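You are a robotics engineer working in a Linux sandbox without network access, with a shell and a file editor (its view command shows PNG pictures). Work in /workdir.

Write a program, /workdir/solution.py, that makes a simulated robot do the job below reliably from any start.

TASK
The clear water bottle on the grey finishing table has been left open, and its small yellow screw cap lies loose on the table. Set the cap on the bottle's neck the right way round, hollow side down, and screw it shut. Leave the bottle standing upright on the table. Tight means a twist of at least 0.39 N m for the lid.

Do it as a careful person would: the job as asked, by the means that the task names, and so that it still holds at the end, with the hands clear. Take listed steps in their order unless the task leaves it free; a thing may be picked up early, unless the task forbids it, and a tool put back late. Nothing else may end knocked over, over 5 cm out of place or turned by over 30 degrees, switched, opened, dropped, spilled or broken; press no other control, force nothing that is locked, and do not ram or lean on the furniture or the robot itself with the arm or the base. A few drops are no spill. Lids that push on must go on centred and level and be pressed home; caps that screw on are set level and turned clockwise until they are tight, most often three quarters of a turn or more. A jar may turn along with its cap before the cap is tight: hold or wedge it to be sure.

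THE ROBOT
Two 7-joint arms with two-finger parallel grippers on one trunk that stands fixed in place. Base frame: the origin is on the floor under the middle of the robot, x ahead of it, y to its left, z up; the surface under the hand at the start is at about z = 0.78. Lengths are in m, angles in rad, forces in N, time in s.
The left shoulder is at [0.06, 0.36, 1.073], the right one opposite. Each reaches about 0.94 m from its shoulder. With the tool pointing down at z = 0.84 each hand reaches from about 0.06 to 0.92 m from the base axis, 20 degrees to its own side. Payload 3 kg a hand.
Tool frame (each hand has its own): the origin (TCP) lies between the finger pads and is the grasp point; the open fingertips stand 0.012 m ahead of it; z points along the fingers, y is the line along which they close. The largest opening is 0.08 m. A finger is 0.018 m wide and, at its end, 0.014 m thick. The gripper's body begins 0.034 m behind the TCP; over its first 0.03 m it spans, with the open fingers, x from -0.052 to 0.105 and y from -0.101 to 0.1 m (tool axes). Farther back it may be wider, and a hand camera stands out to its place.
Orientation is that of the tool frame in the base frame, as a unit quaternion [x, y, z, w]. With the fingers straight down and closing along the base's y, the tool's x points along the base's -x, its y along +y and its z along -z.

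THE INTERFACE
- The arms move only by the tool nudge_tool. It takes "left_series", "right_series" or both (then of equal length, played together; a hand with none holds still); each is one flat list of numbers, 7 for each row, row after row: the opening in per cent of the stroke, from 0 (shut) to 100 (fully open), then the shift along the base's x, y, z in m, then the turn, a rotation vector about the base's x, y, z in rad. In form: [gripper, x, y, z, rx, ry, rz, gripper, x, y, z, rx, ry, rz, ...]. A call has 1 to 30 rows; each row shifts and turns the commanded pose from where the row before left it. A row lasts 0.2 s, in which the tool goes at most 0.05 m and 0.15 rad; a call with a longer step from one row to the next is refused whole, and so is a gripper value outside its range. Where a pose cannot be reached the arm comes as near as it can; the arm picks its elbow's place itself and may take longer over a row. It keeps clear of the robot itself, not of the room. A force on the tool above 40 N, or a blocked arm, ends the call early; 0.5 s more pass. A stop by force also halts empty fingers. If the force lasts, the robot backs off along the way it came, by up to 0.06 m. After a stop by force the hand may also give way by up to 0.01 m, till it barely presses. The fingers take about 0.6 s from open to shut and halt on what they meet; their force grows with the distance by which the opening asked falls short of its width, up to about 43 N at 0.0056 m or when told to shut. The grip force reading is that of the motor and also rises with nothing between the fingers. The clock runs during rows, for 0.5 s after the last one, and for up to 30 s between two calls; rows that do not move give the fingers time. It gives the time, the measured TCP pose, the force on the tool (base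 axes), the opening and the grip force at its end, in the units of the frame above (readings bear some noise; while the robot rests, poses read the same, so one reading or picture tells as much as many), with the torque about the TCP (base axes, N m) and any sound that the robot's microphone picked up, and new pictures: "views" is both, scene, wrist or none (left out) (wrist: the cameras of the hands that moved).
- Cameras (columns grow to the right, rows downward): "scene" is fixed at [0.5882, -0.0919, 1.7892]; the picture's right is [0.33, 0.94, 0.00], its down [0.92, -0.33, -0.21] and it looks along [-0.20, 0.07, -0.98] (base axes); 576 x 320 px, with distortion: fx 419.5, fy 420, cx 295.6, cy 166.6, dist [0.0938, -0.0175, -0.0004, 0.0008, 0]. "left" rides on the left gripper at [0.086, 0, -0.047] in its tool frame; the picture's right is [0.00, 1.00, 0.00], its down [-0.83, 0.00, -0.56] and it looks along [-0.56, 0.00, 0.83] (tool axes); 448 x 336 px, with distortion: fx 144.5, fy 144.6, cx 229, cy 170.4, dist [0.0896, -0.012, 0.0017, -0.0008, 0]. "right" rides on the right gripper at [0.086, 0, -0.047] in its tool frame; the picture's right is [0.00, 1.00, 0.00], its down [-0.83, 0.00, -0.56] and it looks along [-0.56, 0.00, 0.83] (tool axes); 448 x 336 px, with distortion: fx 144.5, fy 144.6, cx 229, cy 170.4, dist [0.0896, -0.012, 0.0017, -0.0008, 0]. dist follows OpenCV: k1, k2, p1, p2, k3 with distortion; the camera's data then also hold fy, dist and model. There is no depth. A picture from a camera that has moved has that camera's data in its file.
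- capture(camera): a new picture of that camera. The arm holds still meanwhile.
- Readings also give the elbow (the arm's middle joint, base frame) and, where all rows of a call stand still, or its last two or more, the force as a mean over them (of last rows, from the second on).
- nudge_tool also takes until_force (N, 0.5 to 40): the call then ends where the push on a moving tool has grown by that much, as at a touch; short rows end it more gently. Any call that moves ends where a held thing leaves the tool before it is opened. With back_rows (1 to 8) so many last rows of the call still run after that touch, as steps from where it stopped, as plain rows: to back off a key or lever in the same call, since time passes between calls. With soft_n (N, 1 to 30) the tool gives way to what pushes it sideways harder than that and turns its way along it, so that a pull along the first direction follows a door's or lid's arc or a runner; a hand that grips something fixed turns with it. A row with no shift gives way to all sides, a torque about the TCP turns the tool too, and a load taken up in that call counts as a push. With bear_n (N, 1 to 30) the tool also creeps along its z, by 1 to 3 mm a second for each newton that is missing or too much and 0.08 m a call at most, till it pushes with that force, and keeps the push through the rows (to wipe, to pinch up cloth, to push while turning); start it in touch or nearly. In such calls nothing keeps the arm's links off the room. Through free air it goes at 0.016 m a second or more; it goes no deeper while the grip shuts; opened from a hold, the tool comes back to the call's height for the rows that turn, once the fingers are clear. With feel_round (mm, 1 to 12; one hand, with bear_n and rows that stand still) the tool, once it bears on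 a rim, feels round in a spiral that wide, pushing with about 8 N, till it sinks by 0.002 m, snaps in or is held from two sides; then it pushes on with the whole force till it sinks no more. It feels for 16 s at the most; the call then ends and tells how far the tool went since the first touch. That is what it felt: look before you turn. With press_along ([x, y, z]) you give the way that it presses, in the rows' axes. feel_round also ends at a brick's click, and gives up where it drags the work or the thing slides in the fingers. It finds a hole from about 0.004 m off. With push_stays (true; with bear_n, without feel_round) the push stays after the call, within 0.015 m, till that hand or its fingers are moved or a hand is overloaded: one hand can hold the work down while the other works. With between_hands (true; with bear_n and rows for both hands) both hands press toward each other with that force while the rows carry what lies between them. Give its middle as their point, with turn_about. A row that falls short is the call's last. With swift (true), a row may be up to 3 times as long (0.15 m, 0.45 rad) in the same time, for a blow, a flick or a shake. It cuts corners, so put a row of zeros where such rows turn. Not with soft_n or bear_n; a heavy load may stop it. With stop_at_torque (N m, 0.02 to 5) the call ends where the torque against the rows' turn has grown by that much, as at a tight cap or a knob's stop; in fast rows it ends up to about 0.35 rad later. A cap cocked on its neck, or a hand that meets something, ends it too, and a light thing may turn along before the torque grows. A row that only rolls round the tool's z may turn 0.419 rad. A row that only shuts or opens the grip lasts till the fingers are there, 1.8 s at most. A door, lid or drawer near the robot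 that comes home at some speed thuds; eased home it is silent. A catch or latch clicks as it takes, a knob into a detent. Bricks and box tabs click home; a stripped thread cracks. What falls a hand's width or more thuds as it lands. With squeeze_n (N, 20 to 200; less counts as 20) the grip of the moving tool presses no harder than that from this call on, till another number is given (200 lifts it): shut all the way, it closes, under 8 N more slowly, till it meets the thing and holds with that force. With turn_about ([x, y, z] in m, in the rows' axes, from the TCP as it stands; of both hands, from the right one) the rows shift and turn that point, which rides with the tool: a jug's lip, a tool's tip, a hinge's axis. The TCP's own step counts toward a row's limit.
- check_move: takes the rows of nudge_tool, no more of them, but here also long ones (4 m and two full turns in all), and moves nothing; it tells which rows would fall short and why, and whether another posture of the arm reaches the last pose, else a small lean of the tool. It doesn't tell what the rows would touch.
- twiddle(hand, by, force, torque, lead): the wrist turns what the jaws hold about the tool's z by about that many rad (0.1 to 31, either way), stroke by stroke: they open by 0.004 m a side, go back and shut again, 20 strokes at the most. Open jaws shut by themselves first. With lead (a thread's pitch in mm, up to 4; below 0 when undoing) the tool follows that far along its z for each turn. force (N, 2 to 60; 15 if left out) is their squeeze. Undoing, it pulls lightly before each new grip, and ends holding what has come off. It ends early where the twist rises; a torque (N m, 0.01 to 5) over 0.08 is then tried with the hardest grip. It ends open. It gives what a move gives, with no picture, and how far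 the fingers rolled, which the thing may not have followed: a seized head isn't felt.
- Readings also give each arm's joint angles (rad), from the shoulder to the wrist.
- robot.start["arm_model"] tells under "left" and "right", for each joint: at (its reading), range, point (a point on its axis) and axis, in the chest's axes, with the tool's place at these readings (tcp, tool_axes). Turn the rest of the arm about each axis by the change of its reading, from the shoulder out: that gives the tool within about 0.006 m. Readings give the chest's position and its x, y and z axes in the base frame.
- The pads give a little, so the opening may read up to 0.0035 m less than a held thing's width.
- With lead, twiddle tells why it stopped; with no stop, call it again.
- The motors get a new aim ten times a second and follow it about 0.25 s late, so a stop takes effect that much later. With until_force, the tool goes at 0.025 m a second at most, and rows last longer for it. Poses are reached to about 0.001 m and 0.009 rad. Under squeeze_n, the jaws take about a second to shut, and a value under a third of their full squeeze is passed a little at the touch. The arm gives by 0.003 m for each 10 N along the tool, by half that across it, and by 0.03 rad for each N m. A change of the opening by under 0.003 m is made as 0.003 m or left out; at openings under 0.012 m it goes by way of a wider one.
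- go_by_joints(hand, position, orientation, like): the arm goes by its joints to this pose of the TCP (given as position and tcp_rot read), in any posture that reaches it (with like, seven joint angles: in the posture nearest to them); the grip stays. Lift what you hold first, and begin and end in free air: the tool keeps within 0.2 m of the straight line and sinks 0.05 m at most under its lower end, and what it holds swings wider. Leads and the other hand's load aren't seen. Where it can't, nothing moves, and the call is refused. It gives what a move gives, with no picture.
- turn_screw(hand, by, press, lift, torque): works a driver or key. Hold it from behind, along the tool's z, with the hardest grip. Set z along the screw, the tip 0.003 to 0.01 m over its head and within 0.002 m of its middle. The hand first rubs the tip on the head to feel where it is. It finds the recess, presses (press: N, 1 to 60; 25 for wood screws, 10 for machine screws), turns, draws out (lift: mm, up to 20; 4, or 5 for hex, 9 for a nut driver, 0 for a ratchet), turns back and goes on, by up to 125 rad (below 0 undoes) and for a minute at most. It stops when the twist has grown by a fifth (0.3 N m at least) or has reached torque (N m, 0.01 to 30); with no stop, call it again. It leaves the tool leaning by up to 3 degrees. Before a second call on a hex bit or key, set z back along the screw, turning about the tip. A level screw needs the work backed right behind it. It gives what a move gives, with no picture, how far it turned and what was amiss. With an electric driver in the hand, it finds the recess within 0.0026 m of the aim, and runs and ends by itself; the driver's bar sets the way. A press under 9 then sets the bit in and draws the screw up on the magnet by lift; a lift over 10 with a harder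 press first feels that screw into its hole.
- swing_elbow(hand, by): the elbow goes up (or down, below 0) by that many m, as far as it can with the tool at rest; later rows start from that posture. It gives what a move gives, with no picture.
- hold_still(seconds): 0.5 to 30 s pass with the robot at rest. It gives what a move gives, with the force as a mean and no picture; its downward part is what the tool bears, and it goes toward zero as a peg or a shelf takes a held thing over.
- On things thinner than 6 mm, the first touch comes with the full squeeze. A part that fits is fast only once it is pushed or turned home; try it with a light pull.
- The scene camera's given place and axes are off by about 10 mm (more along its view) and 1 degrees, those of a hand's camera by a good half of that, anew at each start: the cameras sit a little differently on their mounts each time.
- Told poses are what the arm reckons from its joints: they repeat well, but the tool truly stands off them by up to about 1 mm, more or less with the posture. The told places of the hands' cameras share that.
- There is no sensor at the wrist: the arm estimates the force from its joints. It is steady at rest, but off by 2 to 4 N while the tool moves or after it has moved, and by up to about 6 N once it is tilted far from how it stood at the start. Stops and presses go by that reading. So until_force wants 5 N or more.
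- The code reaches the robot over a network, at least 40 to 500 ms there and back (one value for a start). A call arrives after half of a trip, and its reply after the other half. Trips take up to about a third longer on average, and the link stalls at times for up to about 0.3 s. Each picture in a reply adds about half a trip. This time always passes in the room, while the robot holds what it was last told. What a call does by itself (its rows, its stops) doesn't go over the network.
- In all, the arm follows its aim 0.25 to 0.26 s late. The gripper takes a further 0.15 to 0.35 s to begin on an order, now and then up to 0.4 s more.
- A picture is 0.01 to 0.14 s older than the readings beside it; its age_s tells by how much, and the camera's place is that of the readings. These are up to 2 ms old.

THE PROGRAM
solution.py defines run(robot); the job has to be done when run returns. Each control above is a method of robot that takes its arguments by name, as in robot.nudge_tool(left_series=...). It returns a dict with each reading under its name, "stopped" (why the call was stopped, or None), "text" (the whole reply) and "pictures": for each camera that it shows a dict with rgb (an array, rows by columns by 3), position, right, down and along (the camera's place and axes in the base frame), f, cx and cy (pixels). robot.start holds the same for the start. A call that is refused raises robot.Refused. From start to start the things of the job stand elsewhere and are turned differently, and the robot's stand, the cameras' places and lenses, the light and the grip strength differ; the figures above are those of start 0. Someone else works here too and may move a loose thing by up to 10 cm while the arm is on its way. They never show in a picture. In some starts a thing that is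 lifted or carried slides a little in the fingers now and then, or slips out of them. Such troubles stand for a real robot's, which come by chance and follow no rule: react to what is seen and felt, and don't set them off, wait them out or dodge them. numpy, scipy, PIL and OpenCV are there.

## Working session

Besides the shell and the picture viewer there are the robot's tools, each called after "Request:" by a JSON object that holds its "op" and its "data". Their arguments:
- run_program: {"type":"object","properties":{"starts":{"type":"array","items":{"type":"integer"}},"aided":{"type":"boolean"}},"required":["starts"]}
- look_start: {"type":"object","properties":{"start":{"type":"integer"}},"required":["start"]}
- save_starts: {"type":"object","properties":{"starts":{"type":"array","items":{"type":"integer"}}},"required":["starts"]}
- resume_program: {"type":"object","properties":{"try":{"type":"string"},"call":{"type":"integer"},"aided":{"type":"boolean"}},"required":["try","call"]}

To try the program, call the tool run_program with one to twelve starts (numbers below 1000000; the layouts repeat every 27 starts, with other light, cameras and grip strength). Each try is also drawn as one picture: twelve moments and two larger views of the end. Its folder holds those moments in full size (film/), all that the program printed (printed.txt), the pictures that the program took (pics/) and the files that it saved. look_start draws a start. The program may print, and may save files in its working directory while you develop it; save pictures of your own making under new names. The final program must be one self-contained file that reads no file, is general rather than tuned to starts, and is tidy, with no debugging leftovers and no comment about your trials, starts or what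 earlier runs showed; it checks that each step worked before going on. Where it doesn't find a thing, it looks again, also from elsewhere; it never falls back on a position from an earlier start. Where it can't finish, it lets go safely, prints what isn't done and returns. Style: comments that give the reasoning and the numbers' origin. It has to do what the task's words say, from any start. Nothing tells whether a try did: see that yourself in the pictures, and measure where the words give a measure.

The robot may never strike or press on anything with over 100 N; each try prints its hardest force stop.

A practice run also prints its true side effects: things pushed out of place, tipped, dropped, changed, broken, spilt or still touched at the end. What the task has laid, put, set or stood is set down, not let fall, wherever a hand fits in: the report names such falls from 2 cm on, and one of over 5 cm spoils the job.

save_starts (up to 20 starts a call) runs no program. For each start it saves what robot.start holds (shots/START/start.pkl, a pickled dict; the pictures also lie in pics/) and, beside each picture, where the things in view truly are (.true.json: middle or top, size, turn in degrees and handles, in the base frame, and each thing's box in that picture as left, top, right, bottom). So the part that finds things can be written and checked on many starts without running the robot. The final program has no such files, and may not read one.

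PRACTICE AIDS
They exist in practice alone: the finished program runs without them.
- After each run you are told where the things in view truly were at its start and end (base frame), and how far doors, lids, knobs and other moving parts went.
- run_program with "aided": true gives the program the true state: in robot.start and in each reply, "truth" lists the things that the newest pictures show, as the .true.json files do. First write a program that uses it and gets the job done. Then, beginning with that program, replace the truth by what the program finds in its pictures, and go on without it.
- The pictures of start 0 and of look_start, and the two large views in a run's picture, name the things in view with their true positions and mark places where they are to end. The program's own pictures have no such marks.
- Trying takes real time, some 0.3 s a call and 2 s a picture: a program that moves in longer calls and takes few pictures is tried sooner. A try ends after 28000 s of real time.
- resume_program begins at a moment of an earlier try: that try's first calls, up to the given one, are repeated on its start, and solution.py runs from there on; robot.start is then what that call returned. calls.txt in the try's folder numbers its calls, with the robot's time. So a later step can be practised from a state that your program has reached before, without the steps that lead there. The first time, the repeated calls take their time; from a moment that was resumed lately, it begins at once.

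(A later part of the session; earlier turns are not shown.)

Request:
{"op": "run_program", "data": {"starts": [179,180,181,182,183,184,185,186,187,188,189,190]}}

```text
start 179: the program ran to its end; ended at 956 s after 499 calls; force stops 0; side effects: none; picture: runs/035_start179/film.png
truly, at the start (base frame, m): water bottle middle [0.819, -0.171, 0.909], turned -154.0 degrees; drink flask middle [0.713, 0.012, 0.906], turned -129.0 degrees
truly, at the end (base frame, m): water bottle middle [0.796, -0.177, 0.909], turned -151.0 degrees
survey; carry bottle R47/20; pick_cap L45/35; Trouble: what was held has left the fingers.
survey; saw cap [ 0.7598 -0.0366] 0.78 true ()
carry flask L51/0; carry bottle R77/40; carry flask L171/0; pick_cap R37/42; Trouble: the cap is not where it was.
survey; saw cap [ 0.7694 -0.0155] 0.78 true ()
carry bottle R84/20; pick_cap R43/0; topple_cap R44/15; Trouble: the cap stood on its side.
survey; saw cap [ 0.7411 -0.0007] 0.78 true ()
pick_cap R49/0; turn_over R63/90 L63/-90; lay_cap L60/0; pick_cap R60/0; seat_cap R85/0; screw L37/90 R80/20; carry flask L119/0; Trouble: what was held has left the fingers.
survey; saw cap None 1.03175 true ()
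carry flask L95/20; carry flask L84/20; Done: the bottle is screwed shut.
end: {} ['stroke 250 6 0.68 True']

start 180: the program ran to its end; ended at 257 s after 174 calls; force stops 0; side effects: none; picture: runs/035_start180/film.png
truly, at the start (base frame, m): water bottle middle [0.763, 0.016, 0.909], turned 179.0 degrees; statement stack middle [0.696, 0.2, 0.825], turned -87.0 degrees; statement stack middle [0.696, 0.2, 0.795], turned -91.0 degrees; lid middle [0.445, 0.114, 0.786], turned -91.0 degrees
truly, at the end (base frame, m): water bottle middle [0.762, 0.017, 0.909], turned 176.0 degrees
survey; pick_cap L48/25; seat_cap L113/25; screw R51/-90 L112/20; Done: the bottle is screwed shut.
end: {} ['stroke 257 8 0.7 True']

start 181: the program ran to its end; ended at 326 s after 174 calls; force stops 0; side effects: none; picture: runs/035_start181/film.png
truly, at the start (base frame, m): water bottle middle [0.605, -0.158, 0.909], turned -62.0 degrees; statement stack middle [0.692, 0.168, 0.825], turned -88.0 degrees; statement stack middle [0.692, 0.168, 0.795], turned -92.0 degrees; lid middle [0.439, 0.088, 0.786], turned -92.0 degrees
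truly, at the end (base frame, m): water bottle middle [0.604, -0.159, 0.909], turned -63.0 degrees
survey; pick_cap L59/0; seat_cap L114/0; screw L47/-90 R117/0; Trouble: the flask seems to have been moved.
survey; saw cap None 1.03175 true ()
screw L43/-90 R117/0; Done: the bottle is screwed shut.
end: {} ['stroke 253 14 0.61 True']

start 182: the program ran to its end; ended at 276 s after 164 calls; force stops 0; side effects: none; picture: runs/035_start182/film.png
truly, at the start (base frame, m): water bottle middle [0.425, 0.011, 0.909], turned -14.0 degrees; drink flask middle [0.309, -0.064, 0.906], turned -89.0 degrees
truly, at the end (base frame, m): water bottle middle [0.44, -0.021, 0.909], turned -14.0 degrees
survey; carry bottle L51/0; pick_cap L43/25; seat_cap L63/25; screw R46/-90 L47/0; Done: the bottle is screwed shut.
end: {} ['stroke 264 9 0.68 True']

start 183: the program ran to its end; ended at 275 s after 161 calls; force stops 0; side effects: none; picture: runs/035_start183/film.png
truly, at the start (base frame, m): water bottle middle [0.763, -0.091, 0.909], turned -25.0 degrees; statement stack middle [0.681, 0.153, 0.825], turned -89.0 degrees; statement stack middle [0.681, 0.153, 0.795], turned -93.0 degrees; drink flask middle [0.354, -0.09, 0.906], turned -93.0 degrees
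truly, at the end (base frame, m): water bottle middle [0.761, -0.091, 0.909], turned -26.0 degrees
survey; pick_cap R47/15; seat_cap R115/15; screw L43/-90 R117/0; Done: the bottle is screwed shut.
end: {} ['stroke 250 9 0.7 True']

start 184: the program ran to its end; ended at 271 s after 180 calls; force stops 0; side effects: none; picture: runs/035_start184/film.png
truly, at the start (base frame, m): water bottle middle [0.728, -0.166, 0.909], turned 170.0 degrees; drink flask middle [0.637, -0.012, 0.906], turned -177.0 degrees
truly, at the end (base frame, m): water bottle middle [0.726, -0.164, 0.909], turned 169.0 degrees
survey; pick_cap L36/42; seat_cap L61/42; screw R44/-90 L60/40; Done: the bottle is screwed shut.
end: {} ['stroke 274 5 0.7 True']

start 185: the program ran to its end; ended at 255 s after 151 calls; force stops 0; side effects: none; picture: runs/035_start185/film.png
truly, at the start (base frame, m): water bottle middle [0.777, -0.124, 0.909], turned 163.0 degrees; drink flask middle [0.443, -0.204, 0.906], turned -85.0 degrees
truly, at the end (base frame, m): water bottle middle [0.777, -0.124, 0.909], turned 162.0 degrees
survey; pick_cap R50/0; seat_cap R114/0; screw L39/-90 R117/0; Done: the bottle is screwed shut.
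end: {} ['stroke 260 6 0.72 True']

start 186: the program ran to its end; ended at 404 s after 235 calls; force stops 0; side effects: none; picture: runs/035_start186/film.png
truly, at the start (base frame, m): water bottle middle [0.718, -0.093, 0.909], turned 7.0 degrees; drink flask middle [0.658, 0.185, 0.906], turned -178.0 degrees
truly, at the end (base frame, m): water bottle middle [0.718, -0.092, 0.909], turned 6.0 degrees
survey; carry flask L158/0; pick_cap L52/25; seat_cap L96/25; screw L47/-90 R117/0; carry flask L158/0; Trouble: what was held has left the fingers.
survey; saw cap None 1.03175 true ()
carry flask L158/0; Done: the bottle is screwed shut.
end: {} ['stroke 255 14 0.54 True']

start 187: the program ran to its end; ended at 301 s after 195 calls; force stops 0; side effects: none; picture: runs/035_start187/film.png
truly, at the start (base frame, m): water bottle middle [0.567, -0.288, 0.909], turned 125.0 degrees; drink flask middle [0.62, 0.025, 0.906], turned -177.0 degrees; lid middle [0.823, 0.085, 0.786], turned -177.0 degrees
truly, at the end (base frame, m): water bottle middle [0.567, -0.287, 0.909], turned 124.0 degrees; lid middle [0.567, -0.287, 1.035], turned -60.0 degrees
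survey; pick_cap L45/35; seat_cap L95/35; screw R49/-90 L81/20; Done: the bottle is screwed shut.
end: {} ['stroke 101 14 0.09 False', 'stroke 255 13 0.74 True']

start 188: the program ran to its end; ended at 217 s after 146 calls; force stops 0; side effects: none; picture: runs/035_start188/film.png
truly, at the start (base frame, m): water bottle middle [0.662, -0.199, 0.909], turned -37.0 degrees; drink flask middle [0.404, -0.098, 0.906], turned -91.0 degrees; statement stack middle [0.671, 0.16, 0.825], turned -87.0 degrees; statement stack middle [0.671, 0.16, 0.795], turned -91.0 degrees; lid middle [0.421, 0.072, 0.786], turned -91.0 degrees
truly, at the end (base frame, m): water bottle middle [0.662, -0.199, 0.909], turned -37.0 degrees
survey; pick_cap R43/0; seat_cap R114/0; screw L43/-90 R117/0; Done: the bottle is screwed shut.
end: {} ['stroke 251 8 0.74 True']

start 189: the program ran to its end; ended at 238 s after 140 calls; force stops 0; side effects: none; picture: runs/035_start189/film.png
truly, at the start (base frame, m): water bottle middle [0.592, -0.098, 0.909], turned 159.0 degrees
truly, at the end (base frame, m): water bottle middle [0.591, -0.097, 0.909], turned 159.0 degrees
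survey; pick_cap L52/0; seat_cap L114/0; screw R43/-90 L117/0; Done: the bottle is screwed shut.
end: {} ['stroke 255 8 0.69 True']

start 190: the program ran to its end; ended at 256 s after 168 calls; force stops 0; side effects: none; picture: runs/035_start190/film.png
truly, at the start (base frame, m): water bottle middle [0.683, -0.132, 0.909], turned 131.0 degrees; drink flask middle [0.605, -0.058, 0.906], turned -133.0 degrees
truly, at the end (base frame, m): water bottle middle [0.682, -0.132, 0.909], turned 131.0 degrees
survey; pick_cap L56/25; seat_cap L48/25; screw R38/-90 L48/20; Done: the bottle is screwed shut.
end: {} ['stroke 255 5 0.69 True']
```

```bash
cd /workdir; grep -h twists runs/03[45]_*/detail.txt; grep -A4 "screw left" runs/035_start181/detail.txt | cut -c1-160; grep measure_flask runs/035_start181/detail.txt
```

```text
   twists [-0.03  0.   -0.   -0.04 -0.09 -0.12 -0.09 -0.02 -0.07 -0.06 -0.05 -0.09 -0.05 -0.01]
   twists [0.28 0.35 0.4  0.47 0.58 0.66 0.72 0.72]
   twists [0.4  0.53 0.47 0.4  0.55 0.58 0.79 0.73]
   twists [-0.06 -0.17 -0.16 -0.05 -0.08 -0.29 -0.16 -0.03 -0.05 -0.17 -0.07 -0.13 -0.06 -0.17]
   twists [0.27 0.35 0.38 0.51 0.38 0.59 0.47 0.63 0.65 0.52 0.52 0.64 0.58 0.62]
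   twists [0.39 0.49 0.53 0.58 0.73 0.64 0.63 0.75 0.73]
   twists [0.44 0.42 0.6  0.62 0.68 0.75]
   twists [0.52 0.57 0.71 0.54 0.6  0.67 0.76 0.68]
   twists [0.2  0.39 0.42 0.51 0.52 0.42 0.27 0.34 0.56 0.57 0.57 0.59 0.64 0.6 ]
   twists [0.36 0.41 0.49 0.53 0.52 0.51 0.59 0.68 0.79]
   twists [0.28 0.38 0.45 0.47 0.48 0.61 0.63 0.71 0.76]
   twists [0.58 0.67 0.65 0.73 0.72]
   twists [0.57 0.64 0.63 0.65 0.74 0.78]
   twists [0.46 0.47 0.47 0.55 0.55 0.51 0.43 0.36 0.52 0.58 0.55 0.56 0.58 0.47]
   twists [0.03 0.1  0.1  0.06 0.02 0.02 0.03 0.01 0.04 0.09 0.1  0.1  0.08 0.1 ]
   twists [0.46 0.5  0.56 0.69 0.64 0.62 0.74 0.5  0.56 0.5  0.6  0.73 0.9 ]
   twists [0.34 0.36 0.38 0.54 0.57 0.69 0.78 0.75]
   twists [0.37 0.37 0.4  0.52 0.54 0.65 0.74 0.7 ]
   twists [0.43 0.54 0.64 0.7  0.72]
> [92 t=163] screw left 47mm lean -90 right 117mm lean 0
   glance {'bottle': array([ 0.603, -0.16 ]), 'flask': array([ 0.354, -0.074])}
   measure_cap #97 [ 0.6065 -0.1542]  (-0.6, 1.0)
   measure_flask #97 [ 0.3313 -0.0866]  (0.0, 0.31)
Trouble: the flask seems to have been moved.
--
> [110 t=193] screw left 43mm lean -90 right 117mm lean 0
   glance -
   measure_cap #123 [ 0.6036 -0.1585]  (0.3, 1.0)
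   measure_cap #127 [ 0.6036 -0.1589]  (0.1, 1.0)
   twists [0.2  0.39 0.42 0.51 0.52 0.42 0.27 0.34 0.56 0.57 0.57 0.59 0.64 0.6 ]
   measure_flask #61 [ 0.353  -0.0726]  (0.7, 0.4)
   measure_flask #97 [ 0.3313 -0.0866]  (0.0, 0.31)
```

View /workdir/runs/035_start179/film.png

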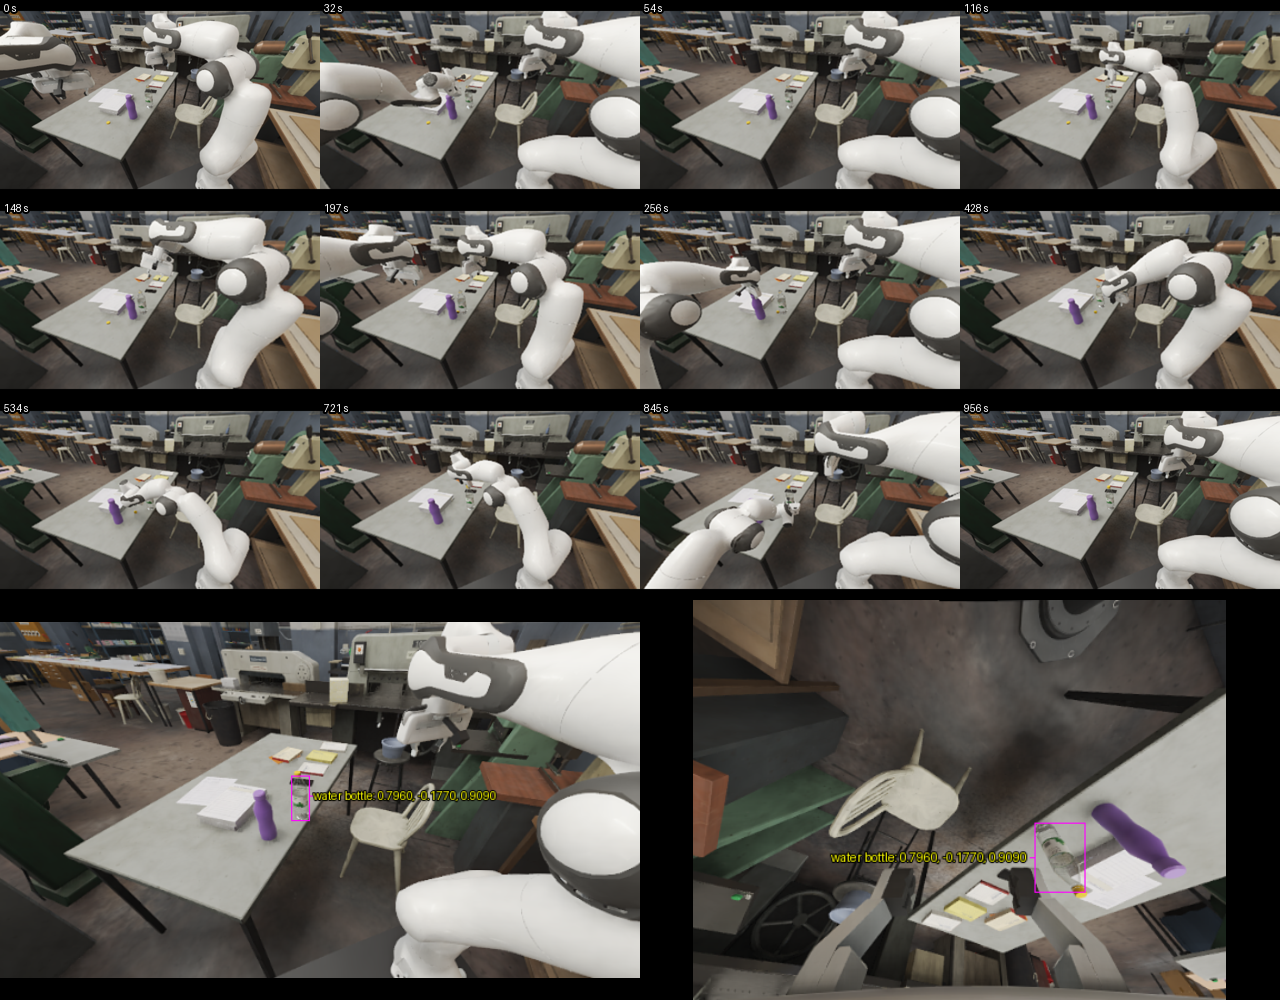

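Request:
{"op": "run_program", "data": {"starts": [191,192,193,194,195,196,197,198,199,200,201,202], "aided": true}}

```text
start 191: the program ran to its end; ended at 262 s after 157 calls; force stops 0; side effects: none; picture: runs/036_start191/film.png
truly, at the start (base frame, m): water bottle middle [0.706, -0.144, 0.909], turned -81.0 degrees; drink flask middle [0.559, 0.011, 0.906], turned -179.0 degrees
truly, at the end (base frame, m): water bottle middle [0.706, -0.143, 0.909], turned -82.0 degrees
survey; pick_cap L45/35; seat_cap L82/35; screw L42/-90 R99/0; Done: the bottle is screwed shut.
end: {'cap': ([0.706, -0.143, 1.035], 0)} ['stroke 250 8 0.7 True']

start 192: the program ran to its end; ended at 273 s after 149 calls; force stops 0; side effects: none; picture: runs/036_start192/film.png
truly, at the start (base frame, m): water bottle middle [0.674, -0.098, 0.909], turned 31.0 degrees; drink flask middle [0.553, 0.122, 0.906], turned -132.0 degrees
truly, at the end (base frame, m): water bottle middle [0.674, -0.098, 0.909], turned 30.0 degrees
survey; pick_cap L41/25; seat_cap L113/25; screw L42/-90 R112/0; Done: the bottle is screwed shut.
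end: {'cap': ([0.674, -0.098, 1.035], 0)} ['stroke 255 5 0.71 True']

start 193: the program ran to its end; ended at 276 s after 159 calls; force stops 0; side effects: none; picture: runs/036_start193/film.png
truly, at the start (base frame, m): water bottle middle [0.741, 0.046, 0.909], turned -168.0 degrees; drink flask middle [0.503, -0.07, 0.906], turned -87.0 degrees; statement stack middle [0.687, 0.262, 0.825], turned -83.0 degrees; statement stack middle [0.687, 0.262, 0.795], turned -87.0 degrees
truly, at the end (base frame, m): water bottle middle [0.74, 0.045, 0.909], turned -169.0 degrees
survey; pick_cap L58/0; seat_cap L114/0; screw R43/-90 L117/0; Done: the bottle is screwed shut.
end: {'cap': ([0.74, 0.045, 1.035], 0)} ['stroke 256 12 0.75 True']

start 194: the program ran to its end; ended at 220 s after 151 calls; force stops 0; side effects: none; picture: runs/036_start194/film.png
truly, at the start (base frame, m): water bottle middle [0.573, 0.003, 0.909], turned 98.0 degrees; drink flask middle [0.422, -0.055, 0.906], turned -96.0 degrees
truly, at the end (base frame, m): water bottle middle [0.573, 0.004, 0.909], turned 97.0 degrees
survey; pick_cap L33/0; seat_cap L61/0; screw R43/-90 L60/0; Done: the bottle is screwed shut.
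end: {'cap': ([0.573, 0.004, 1.035], 0)} ['stroke 260 14 0.56 True']

start 195: the program ran to its end; ended at 304 s after 179 calls; force stops 0; side effects: none; picture: runs/036_start195/film.png
truly, at the start (base frame, m): water bottle middle [0.864, 0.055, 0.909], turned 18.0 degrees; drink flask middle [0.542, 0.326, 0.906], turned -139.0 degrees
truly, at the end (base frame, m): water bottle middle [0.864, 0.056, 0.909], turned 15.0 degrees; drink flask middle [0.542, 0.326, 0.906], turned -139.0 degrees
survey; pick_cap L37/42; seat_cap L108/42; screw R31/90 L106/40; Done: the bottle is screwed shut.
end: {'cap': ([0.864, 0.056, 1.035], 0)} ['stroke 261 4 0.72 True']

start 196: the program ran to its end; ended at 263 s after 155 calls; force stops 0; side effects: none; picture: runs/036_start196/film.png
truly, at the start (base frame, m): water bottle middle [0.633, -0.305, 0.909], turned 91.0 degrees; drink flask middle [0.683, 0.042, 0.906], turned 177.0 degrees
truly, at the end (base frame, m): water bottle middle [0.632, -0.307, 0.909], turned 91.0 degrees; lid middle [0.632, -0.307, 1.035], turned -35.0 degrees
survey; pick_cap R20/25; seat_cap R113/25; screw L42/-90 R117/0; Done: the bottle is screwed shut.
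end: {'cap': ([0.632, -0.307, 1.035], 0)} ['stroke 259 14 0.47 True']

start 197: the program ran to its end; ended at 469 s after 263 calls; force stops 0; side effects: none; picture: runs/036_start197/film.png
truly, at the start (base frame, m): water bottle middle [0.582, 0.002, 0.909], turned -25.0 degrees; drink flask middle [0.668, 0.146, 0.906], turned -173.0 degrees
truly, at the end (base frame, m): water bottle middle [0.581, 0.002, 0.909], turned -25.0 degrees
survey; carry flask L46/20; Trouble: what was held has left the fingers.
survey; saw cap [0.8426 0.096 ] 0.78 true (array([0.845, 0.096, 0.786]), 0)
carry flask R45/20; pick_cap L50/15; seat_cap L82/15; screw L43/-90 R80/0; carry flask R47/20; Trouble: what was held has left the fingers.
survey; saw cap None 1.03175 true (array([0.581, 0.002, 1.035]), 0)
carry flask L47/20; Done: the bottle is screwed shut.
end: {'cap': ([0.581, 0.002, 1.035], 0)} ['stroke 257 14 0.57 True']

start 198: the program ran to its end; ended at 276 s after 163 calls; force stops 0; side effects: none; picture: runs/036_start198/film.png
truly, at the start (base frame, m): water bottle middle [0.707, -0.202, 0.909], turned 118.0 degrees; drink flask middle [0.688, 0.044, 0.906], turned -176.0 degrees
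truly, at the end (base frame, m): water bottle middle [0.706, -0.202, 0.909], turned 114.0 degrees
survey; pick_cap L26/50; seat_cap L79/50; screw L43/-90 R117/0; Done: the bottle is screwed shut.
end: {'cap': ([0.706, -0.202, 1.035], 0)} ['stroke 261 9 0.68 True']

start 199: the program ran to its end; ended at 626 s after 317 calls; force stops 0; side effects: water bottle/cap on the floor; picture: runs/036_start199/film.png
truly, at the start (base frame, m): water bottle middle [0.673, -0.13, 0.909], turned -120.0 degrees; drink flask middle [0.597, 0.095, 0.906], turned -140.0 degrees
truly, at the end (base frame, m): water bottle middle [0.673, -0.13, 0.909], turned -120.0 degrees
survey; pick_cap L45/35; Trouble: what was held has left the fingers.
survey; Trouble: the left arm was stopped: stopped (left hand): the arm was blocked (forearm on something outside); the commanded pose is now the measured one.
survey; saw cap None 1.03175 true (array([0.433, 0.186, 0.665]), 101)
Trouble: the cap is nowhere to be seen.
survey; saw cap None 1.03175 true (array([0.433, 0.186, 0.665]), 101)
Trouble: the cap is nowhere to be seen.
survey; Trouble: the left arm was stopped: stopped (left hand): the arm was blocked (forearm on something outside); the commanded pose is now the measured one.
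survey; saw cap None 1.03175 true (array([0.433, 0.186, 0.665]), 101)
Trouble: the cap is nowhere to be seen.
survey; saw cap None 1.03175 true (array([0.433, 0.186, 0.665]), 101)
Trouble: the cap is nowhere to be seen.
Not done: the cap is not on the bottle.
end: {'cap': ([0.433, 0.186, 0.665], 101)} []

start 200: the program ran to its end; ended at 333 s after 180 calls; force stops 0; side effects: none; picture: runs/036_start200/film.png
truly, at the start (base frame, m): water bottle middle [0.839, -0.155, 0.909], turned 2.0 degrees; drink flask middle [0.468, -0.202, 0.906], turned -94.0 degrees
truly, at the end (base frame, m): water bottle middle [0.802, -0.154, 0.909], turned 0.0 degrees
survey; carry bottle R164/20; pick_cap R47/15; seat_cap R115/15; screw L45/-90 R112/20; Done: the bottle is screwed shut.
end: {'cap': ([0.802, -0.154, 1.035], 0)} ['stroke 256 5 0.73 True']

start 201: the program ran to its end; ended at 600 s after 351 calls; force stops 0; side effects: water bottle/cap on the floor; picture: runs/036_start201/film.png
truly, at the start (base frame, m): water bottle middle [0.855, -0.043, 0.909], turned 91.0 degrees; drink flask middle [0.639, 0.233, 0.906], turned -141.0 degrees
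truly, at the end (base frame, m): water bottle middle [0.82, -0.043, 0.909], turned 91.0 degrees
survey; carry bottle L121/40; pick_cap L37/42; Trouble: what was held has left the fingers.
survey; saw cap None 0.8400000000000001 true (array([0.791, 0.343, 0.839]), 1)
Trouble: the cap is nowhere to be seen.
survey; saw cap [ 1.0052 -0.1947] 0.78 true (array([0.791, 0.343, 0.839]), 1)
Trouble: no clear way to do the job was found.
survey; saw cap None 1.03175 true (array([0.791, 0.343, 0.839]), 1)
Trouble: the cap is nowhere to be seen.
survey; saw cap [ 1.0015 -0.1649] 0.78 true (array([0.791, 0.343, 0.839]), 1)
Trouble: no clear way to do the job was found.
survey; saw cap None 1.03175 true (array([0.791, 0.343, 0.839]), 1)
Trouble: the cap is nowhere to be seen.
survey; saw cap None 0.78 true (array([0.791, 0.343, 0.839]), 1)
Trouble: the cap is nowhere to be seen.
Not done: the cap is not on the bottle.
end: {'cap': ([0.791, 0.343, 0.839], 1)} []

start 202: the program ran to its end; ended at 589 s after 357 calls; force stops 0; side effects: none; picture: runs/036_start202/film.png
truly, at the start (base frame, m): water bottle middle [0.69, 0.188, 0.909], turned 79.0 degrees; drink flask middle [0.475, 0.456, 0.906], turned -134.0 degrees
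truly, at the end (base frame, m): water bottle middle [0.689, 0.187, 0.909], turned 78.0 degrees; drink flask middle [0.475, 0.456, 0.906], turned -134.0 degrees
survey; pick_cap L42/15; Trouble: what was held has left the fingers.
survey; saw cap [0.6474 0.6332] 0.78 true (array([0.58 , 0.601, 0.85 ]), 0)
pick_cap L43/0; Trouble: what was held has left the fingers.
survey; saw cap [0.6718 0.6354] 0.78 true (array([0.673, 0.636, 0.786]), 180)
pick_cap L45/35; turn_over L55/-55 R31/90; Trouble: what was held has left the fingers.
survey; saw cap [0.6236 0.3317] 0.78 true (array([0.621, 0.329, 0.791]), 174)
pick_cap L51/0; Trouble: what was held has left the fingers.
survey; saw cap [0.6275 0.3454] 0.78 true (array([0.626, 0.341, 0.786]), 180)
pick_cap L48/0; turn_over L58/90 R34/-66; seat_cap R31/35; screw L44/-90 R34/40; Done: the bottle is screwed shut.
end: {'cap': ([0.689, 0.187, 1.035], 0)} ['stroke 258 5 0.71 True']
```

```bash
cd /workdir && ls && wc -l src/*.py
```

```text
__pycache__
dev
lay.py
layouts.json
mk.sh
mont.py
pics
pm.py
runs
shots
solution.py
src
src_old
start0
   97 src/p0_head.py
  252 src/p1a_eyes.py
  146 src/p1b_fits.py
  176 src/p2_arms.py
  435 src/p3_plan.py
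  131 src/p4_body.py
  528 src/p5_job.py
 1765 total
```

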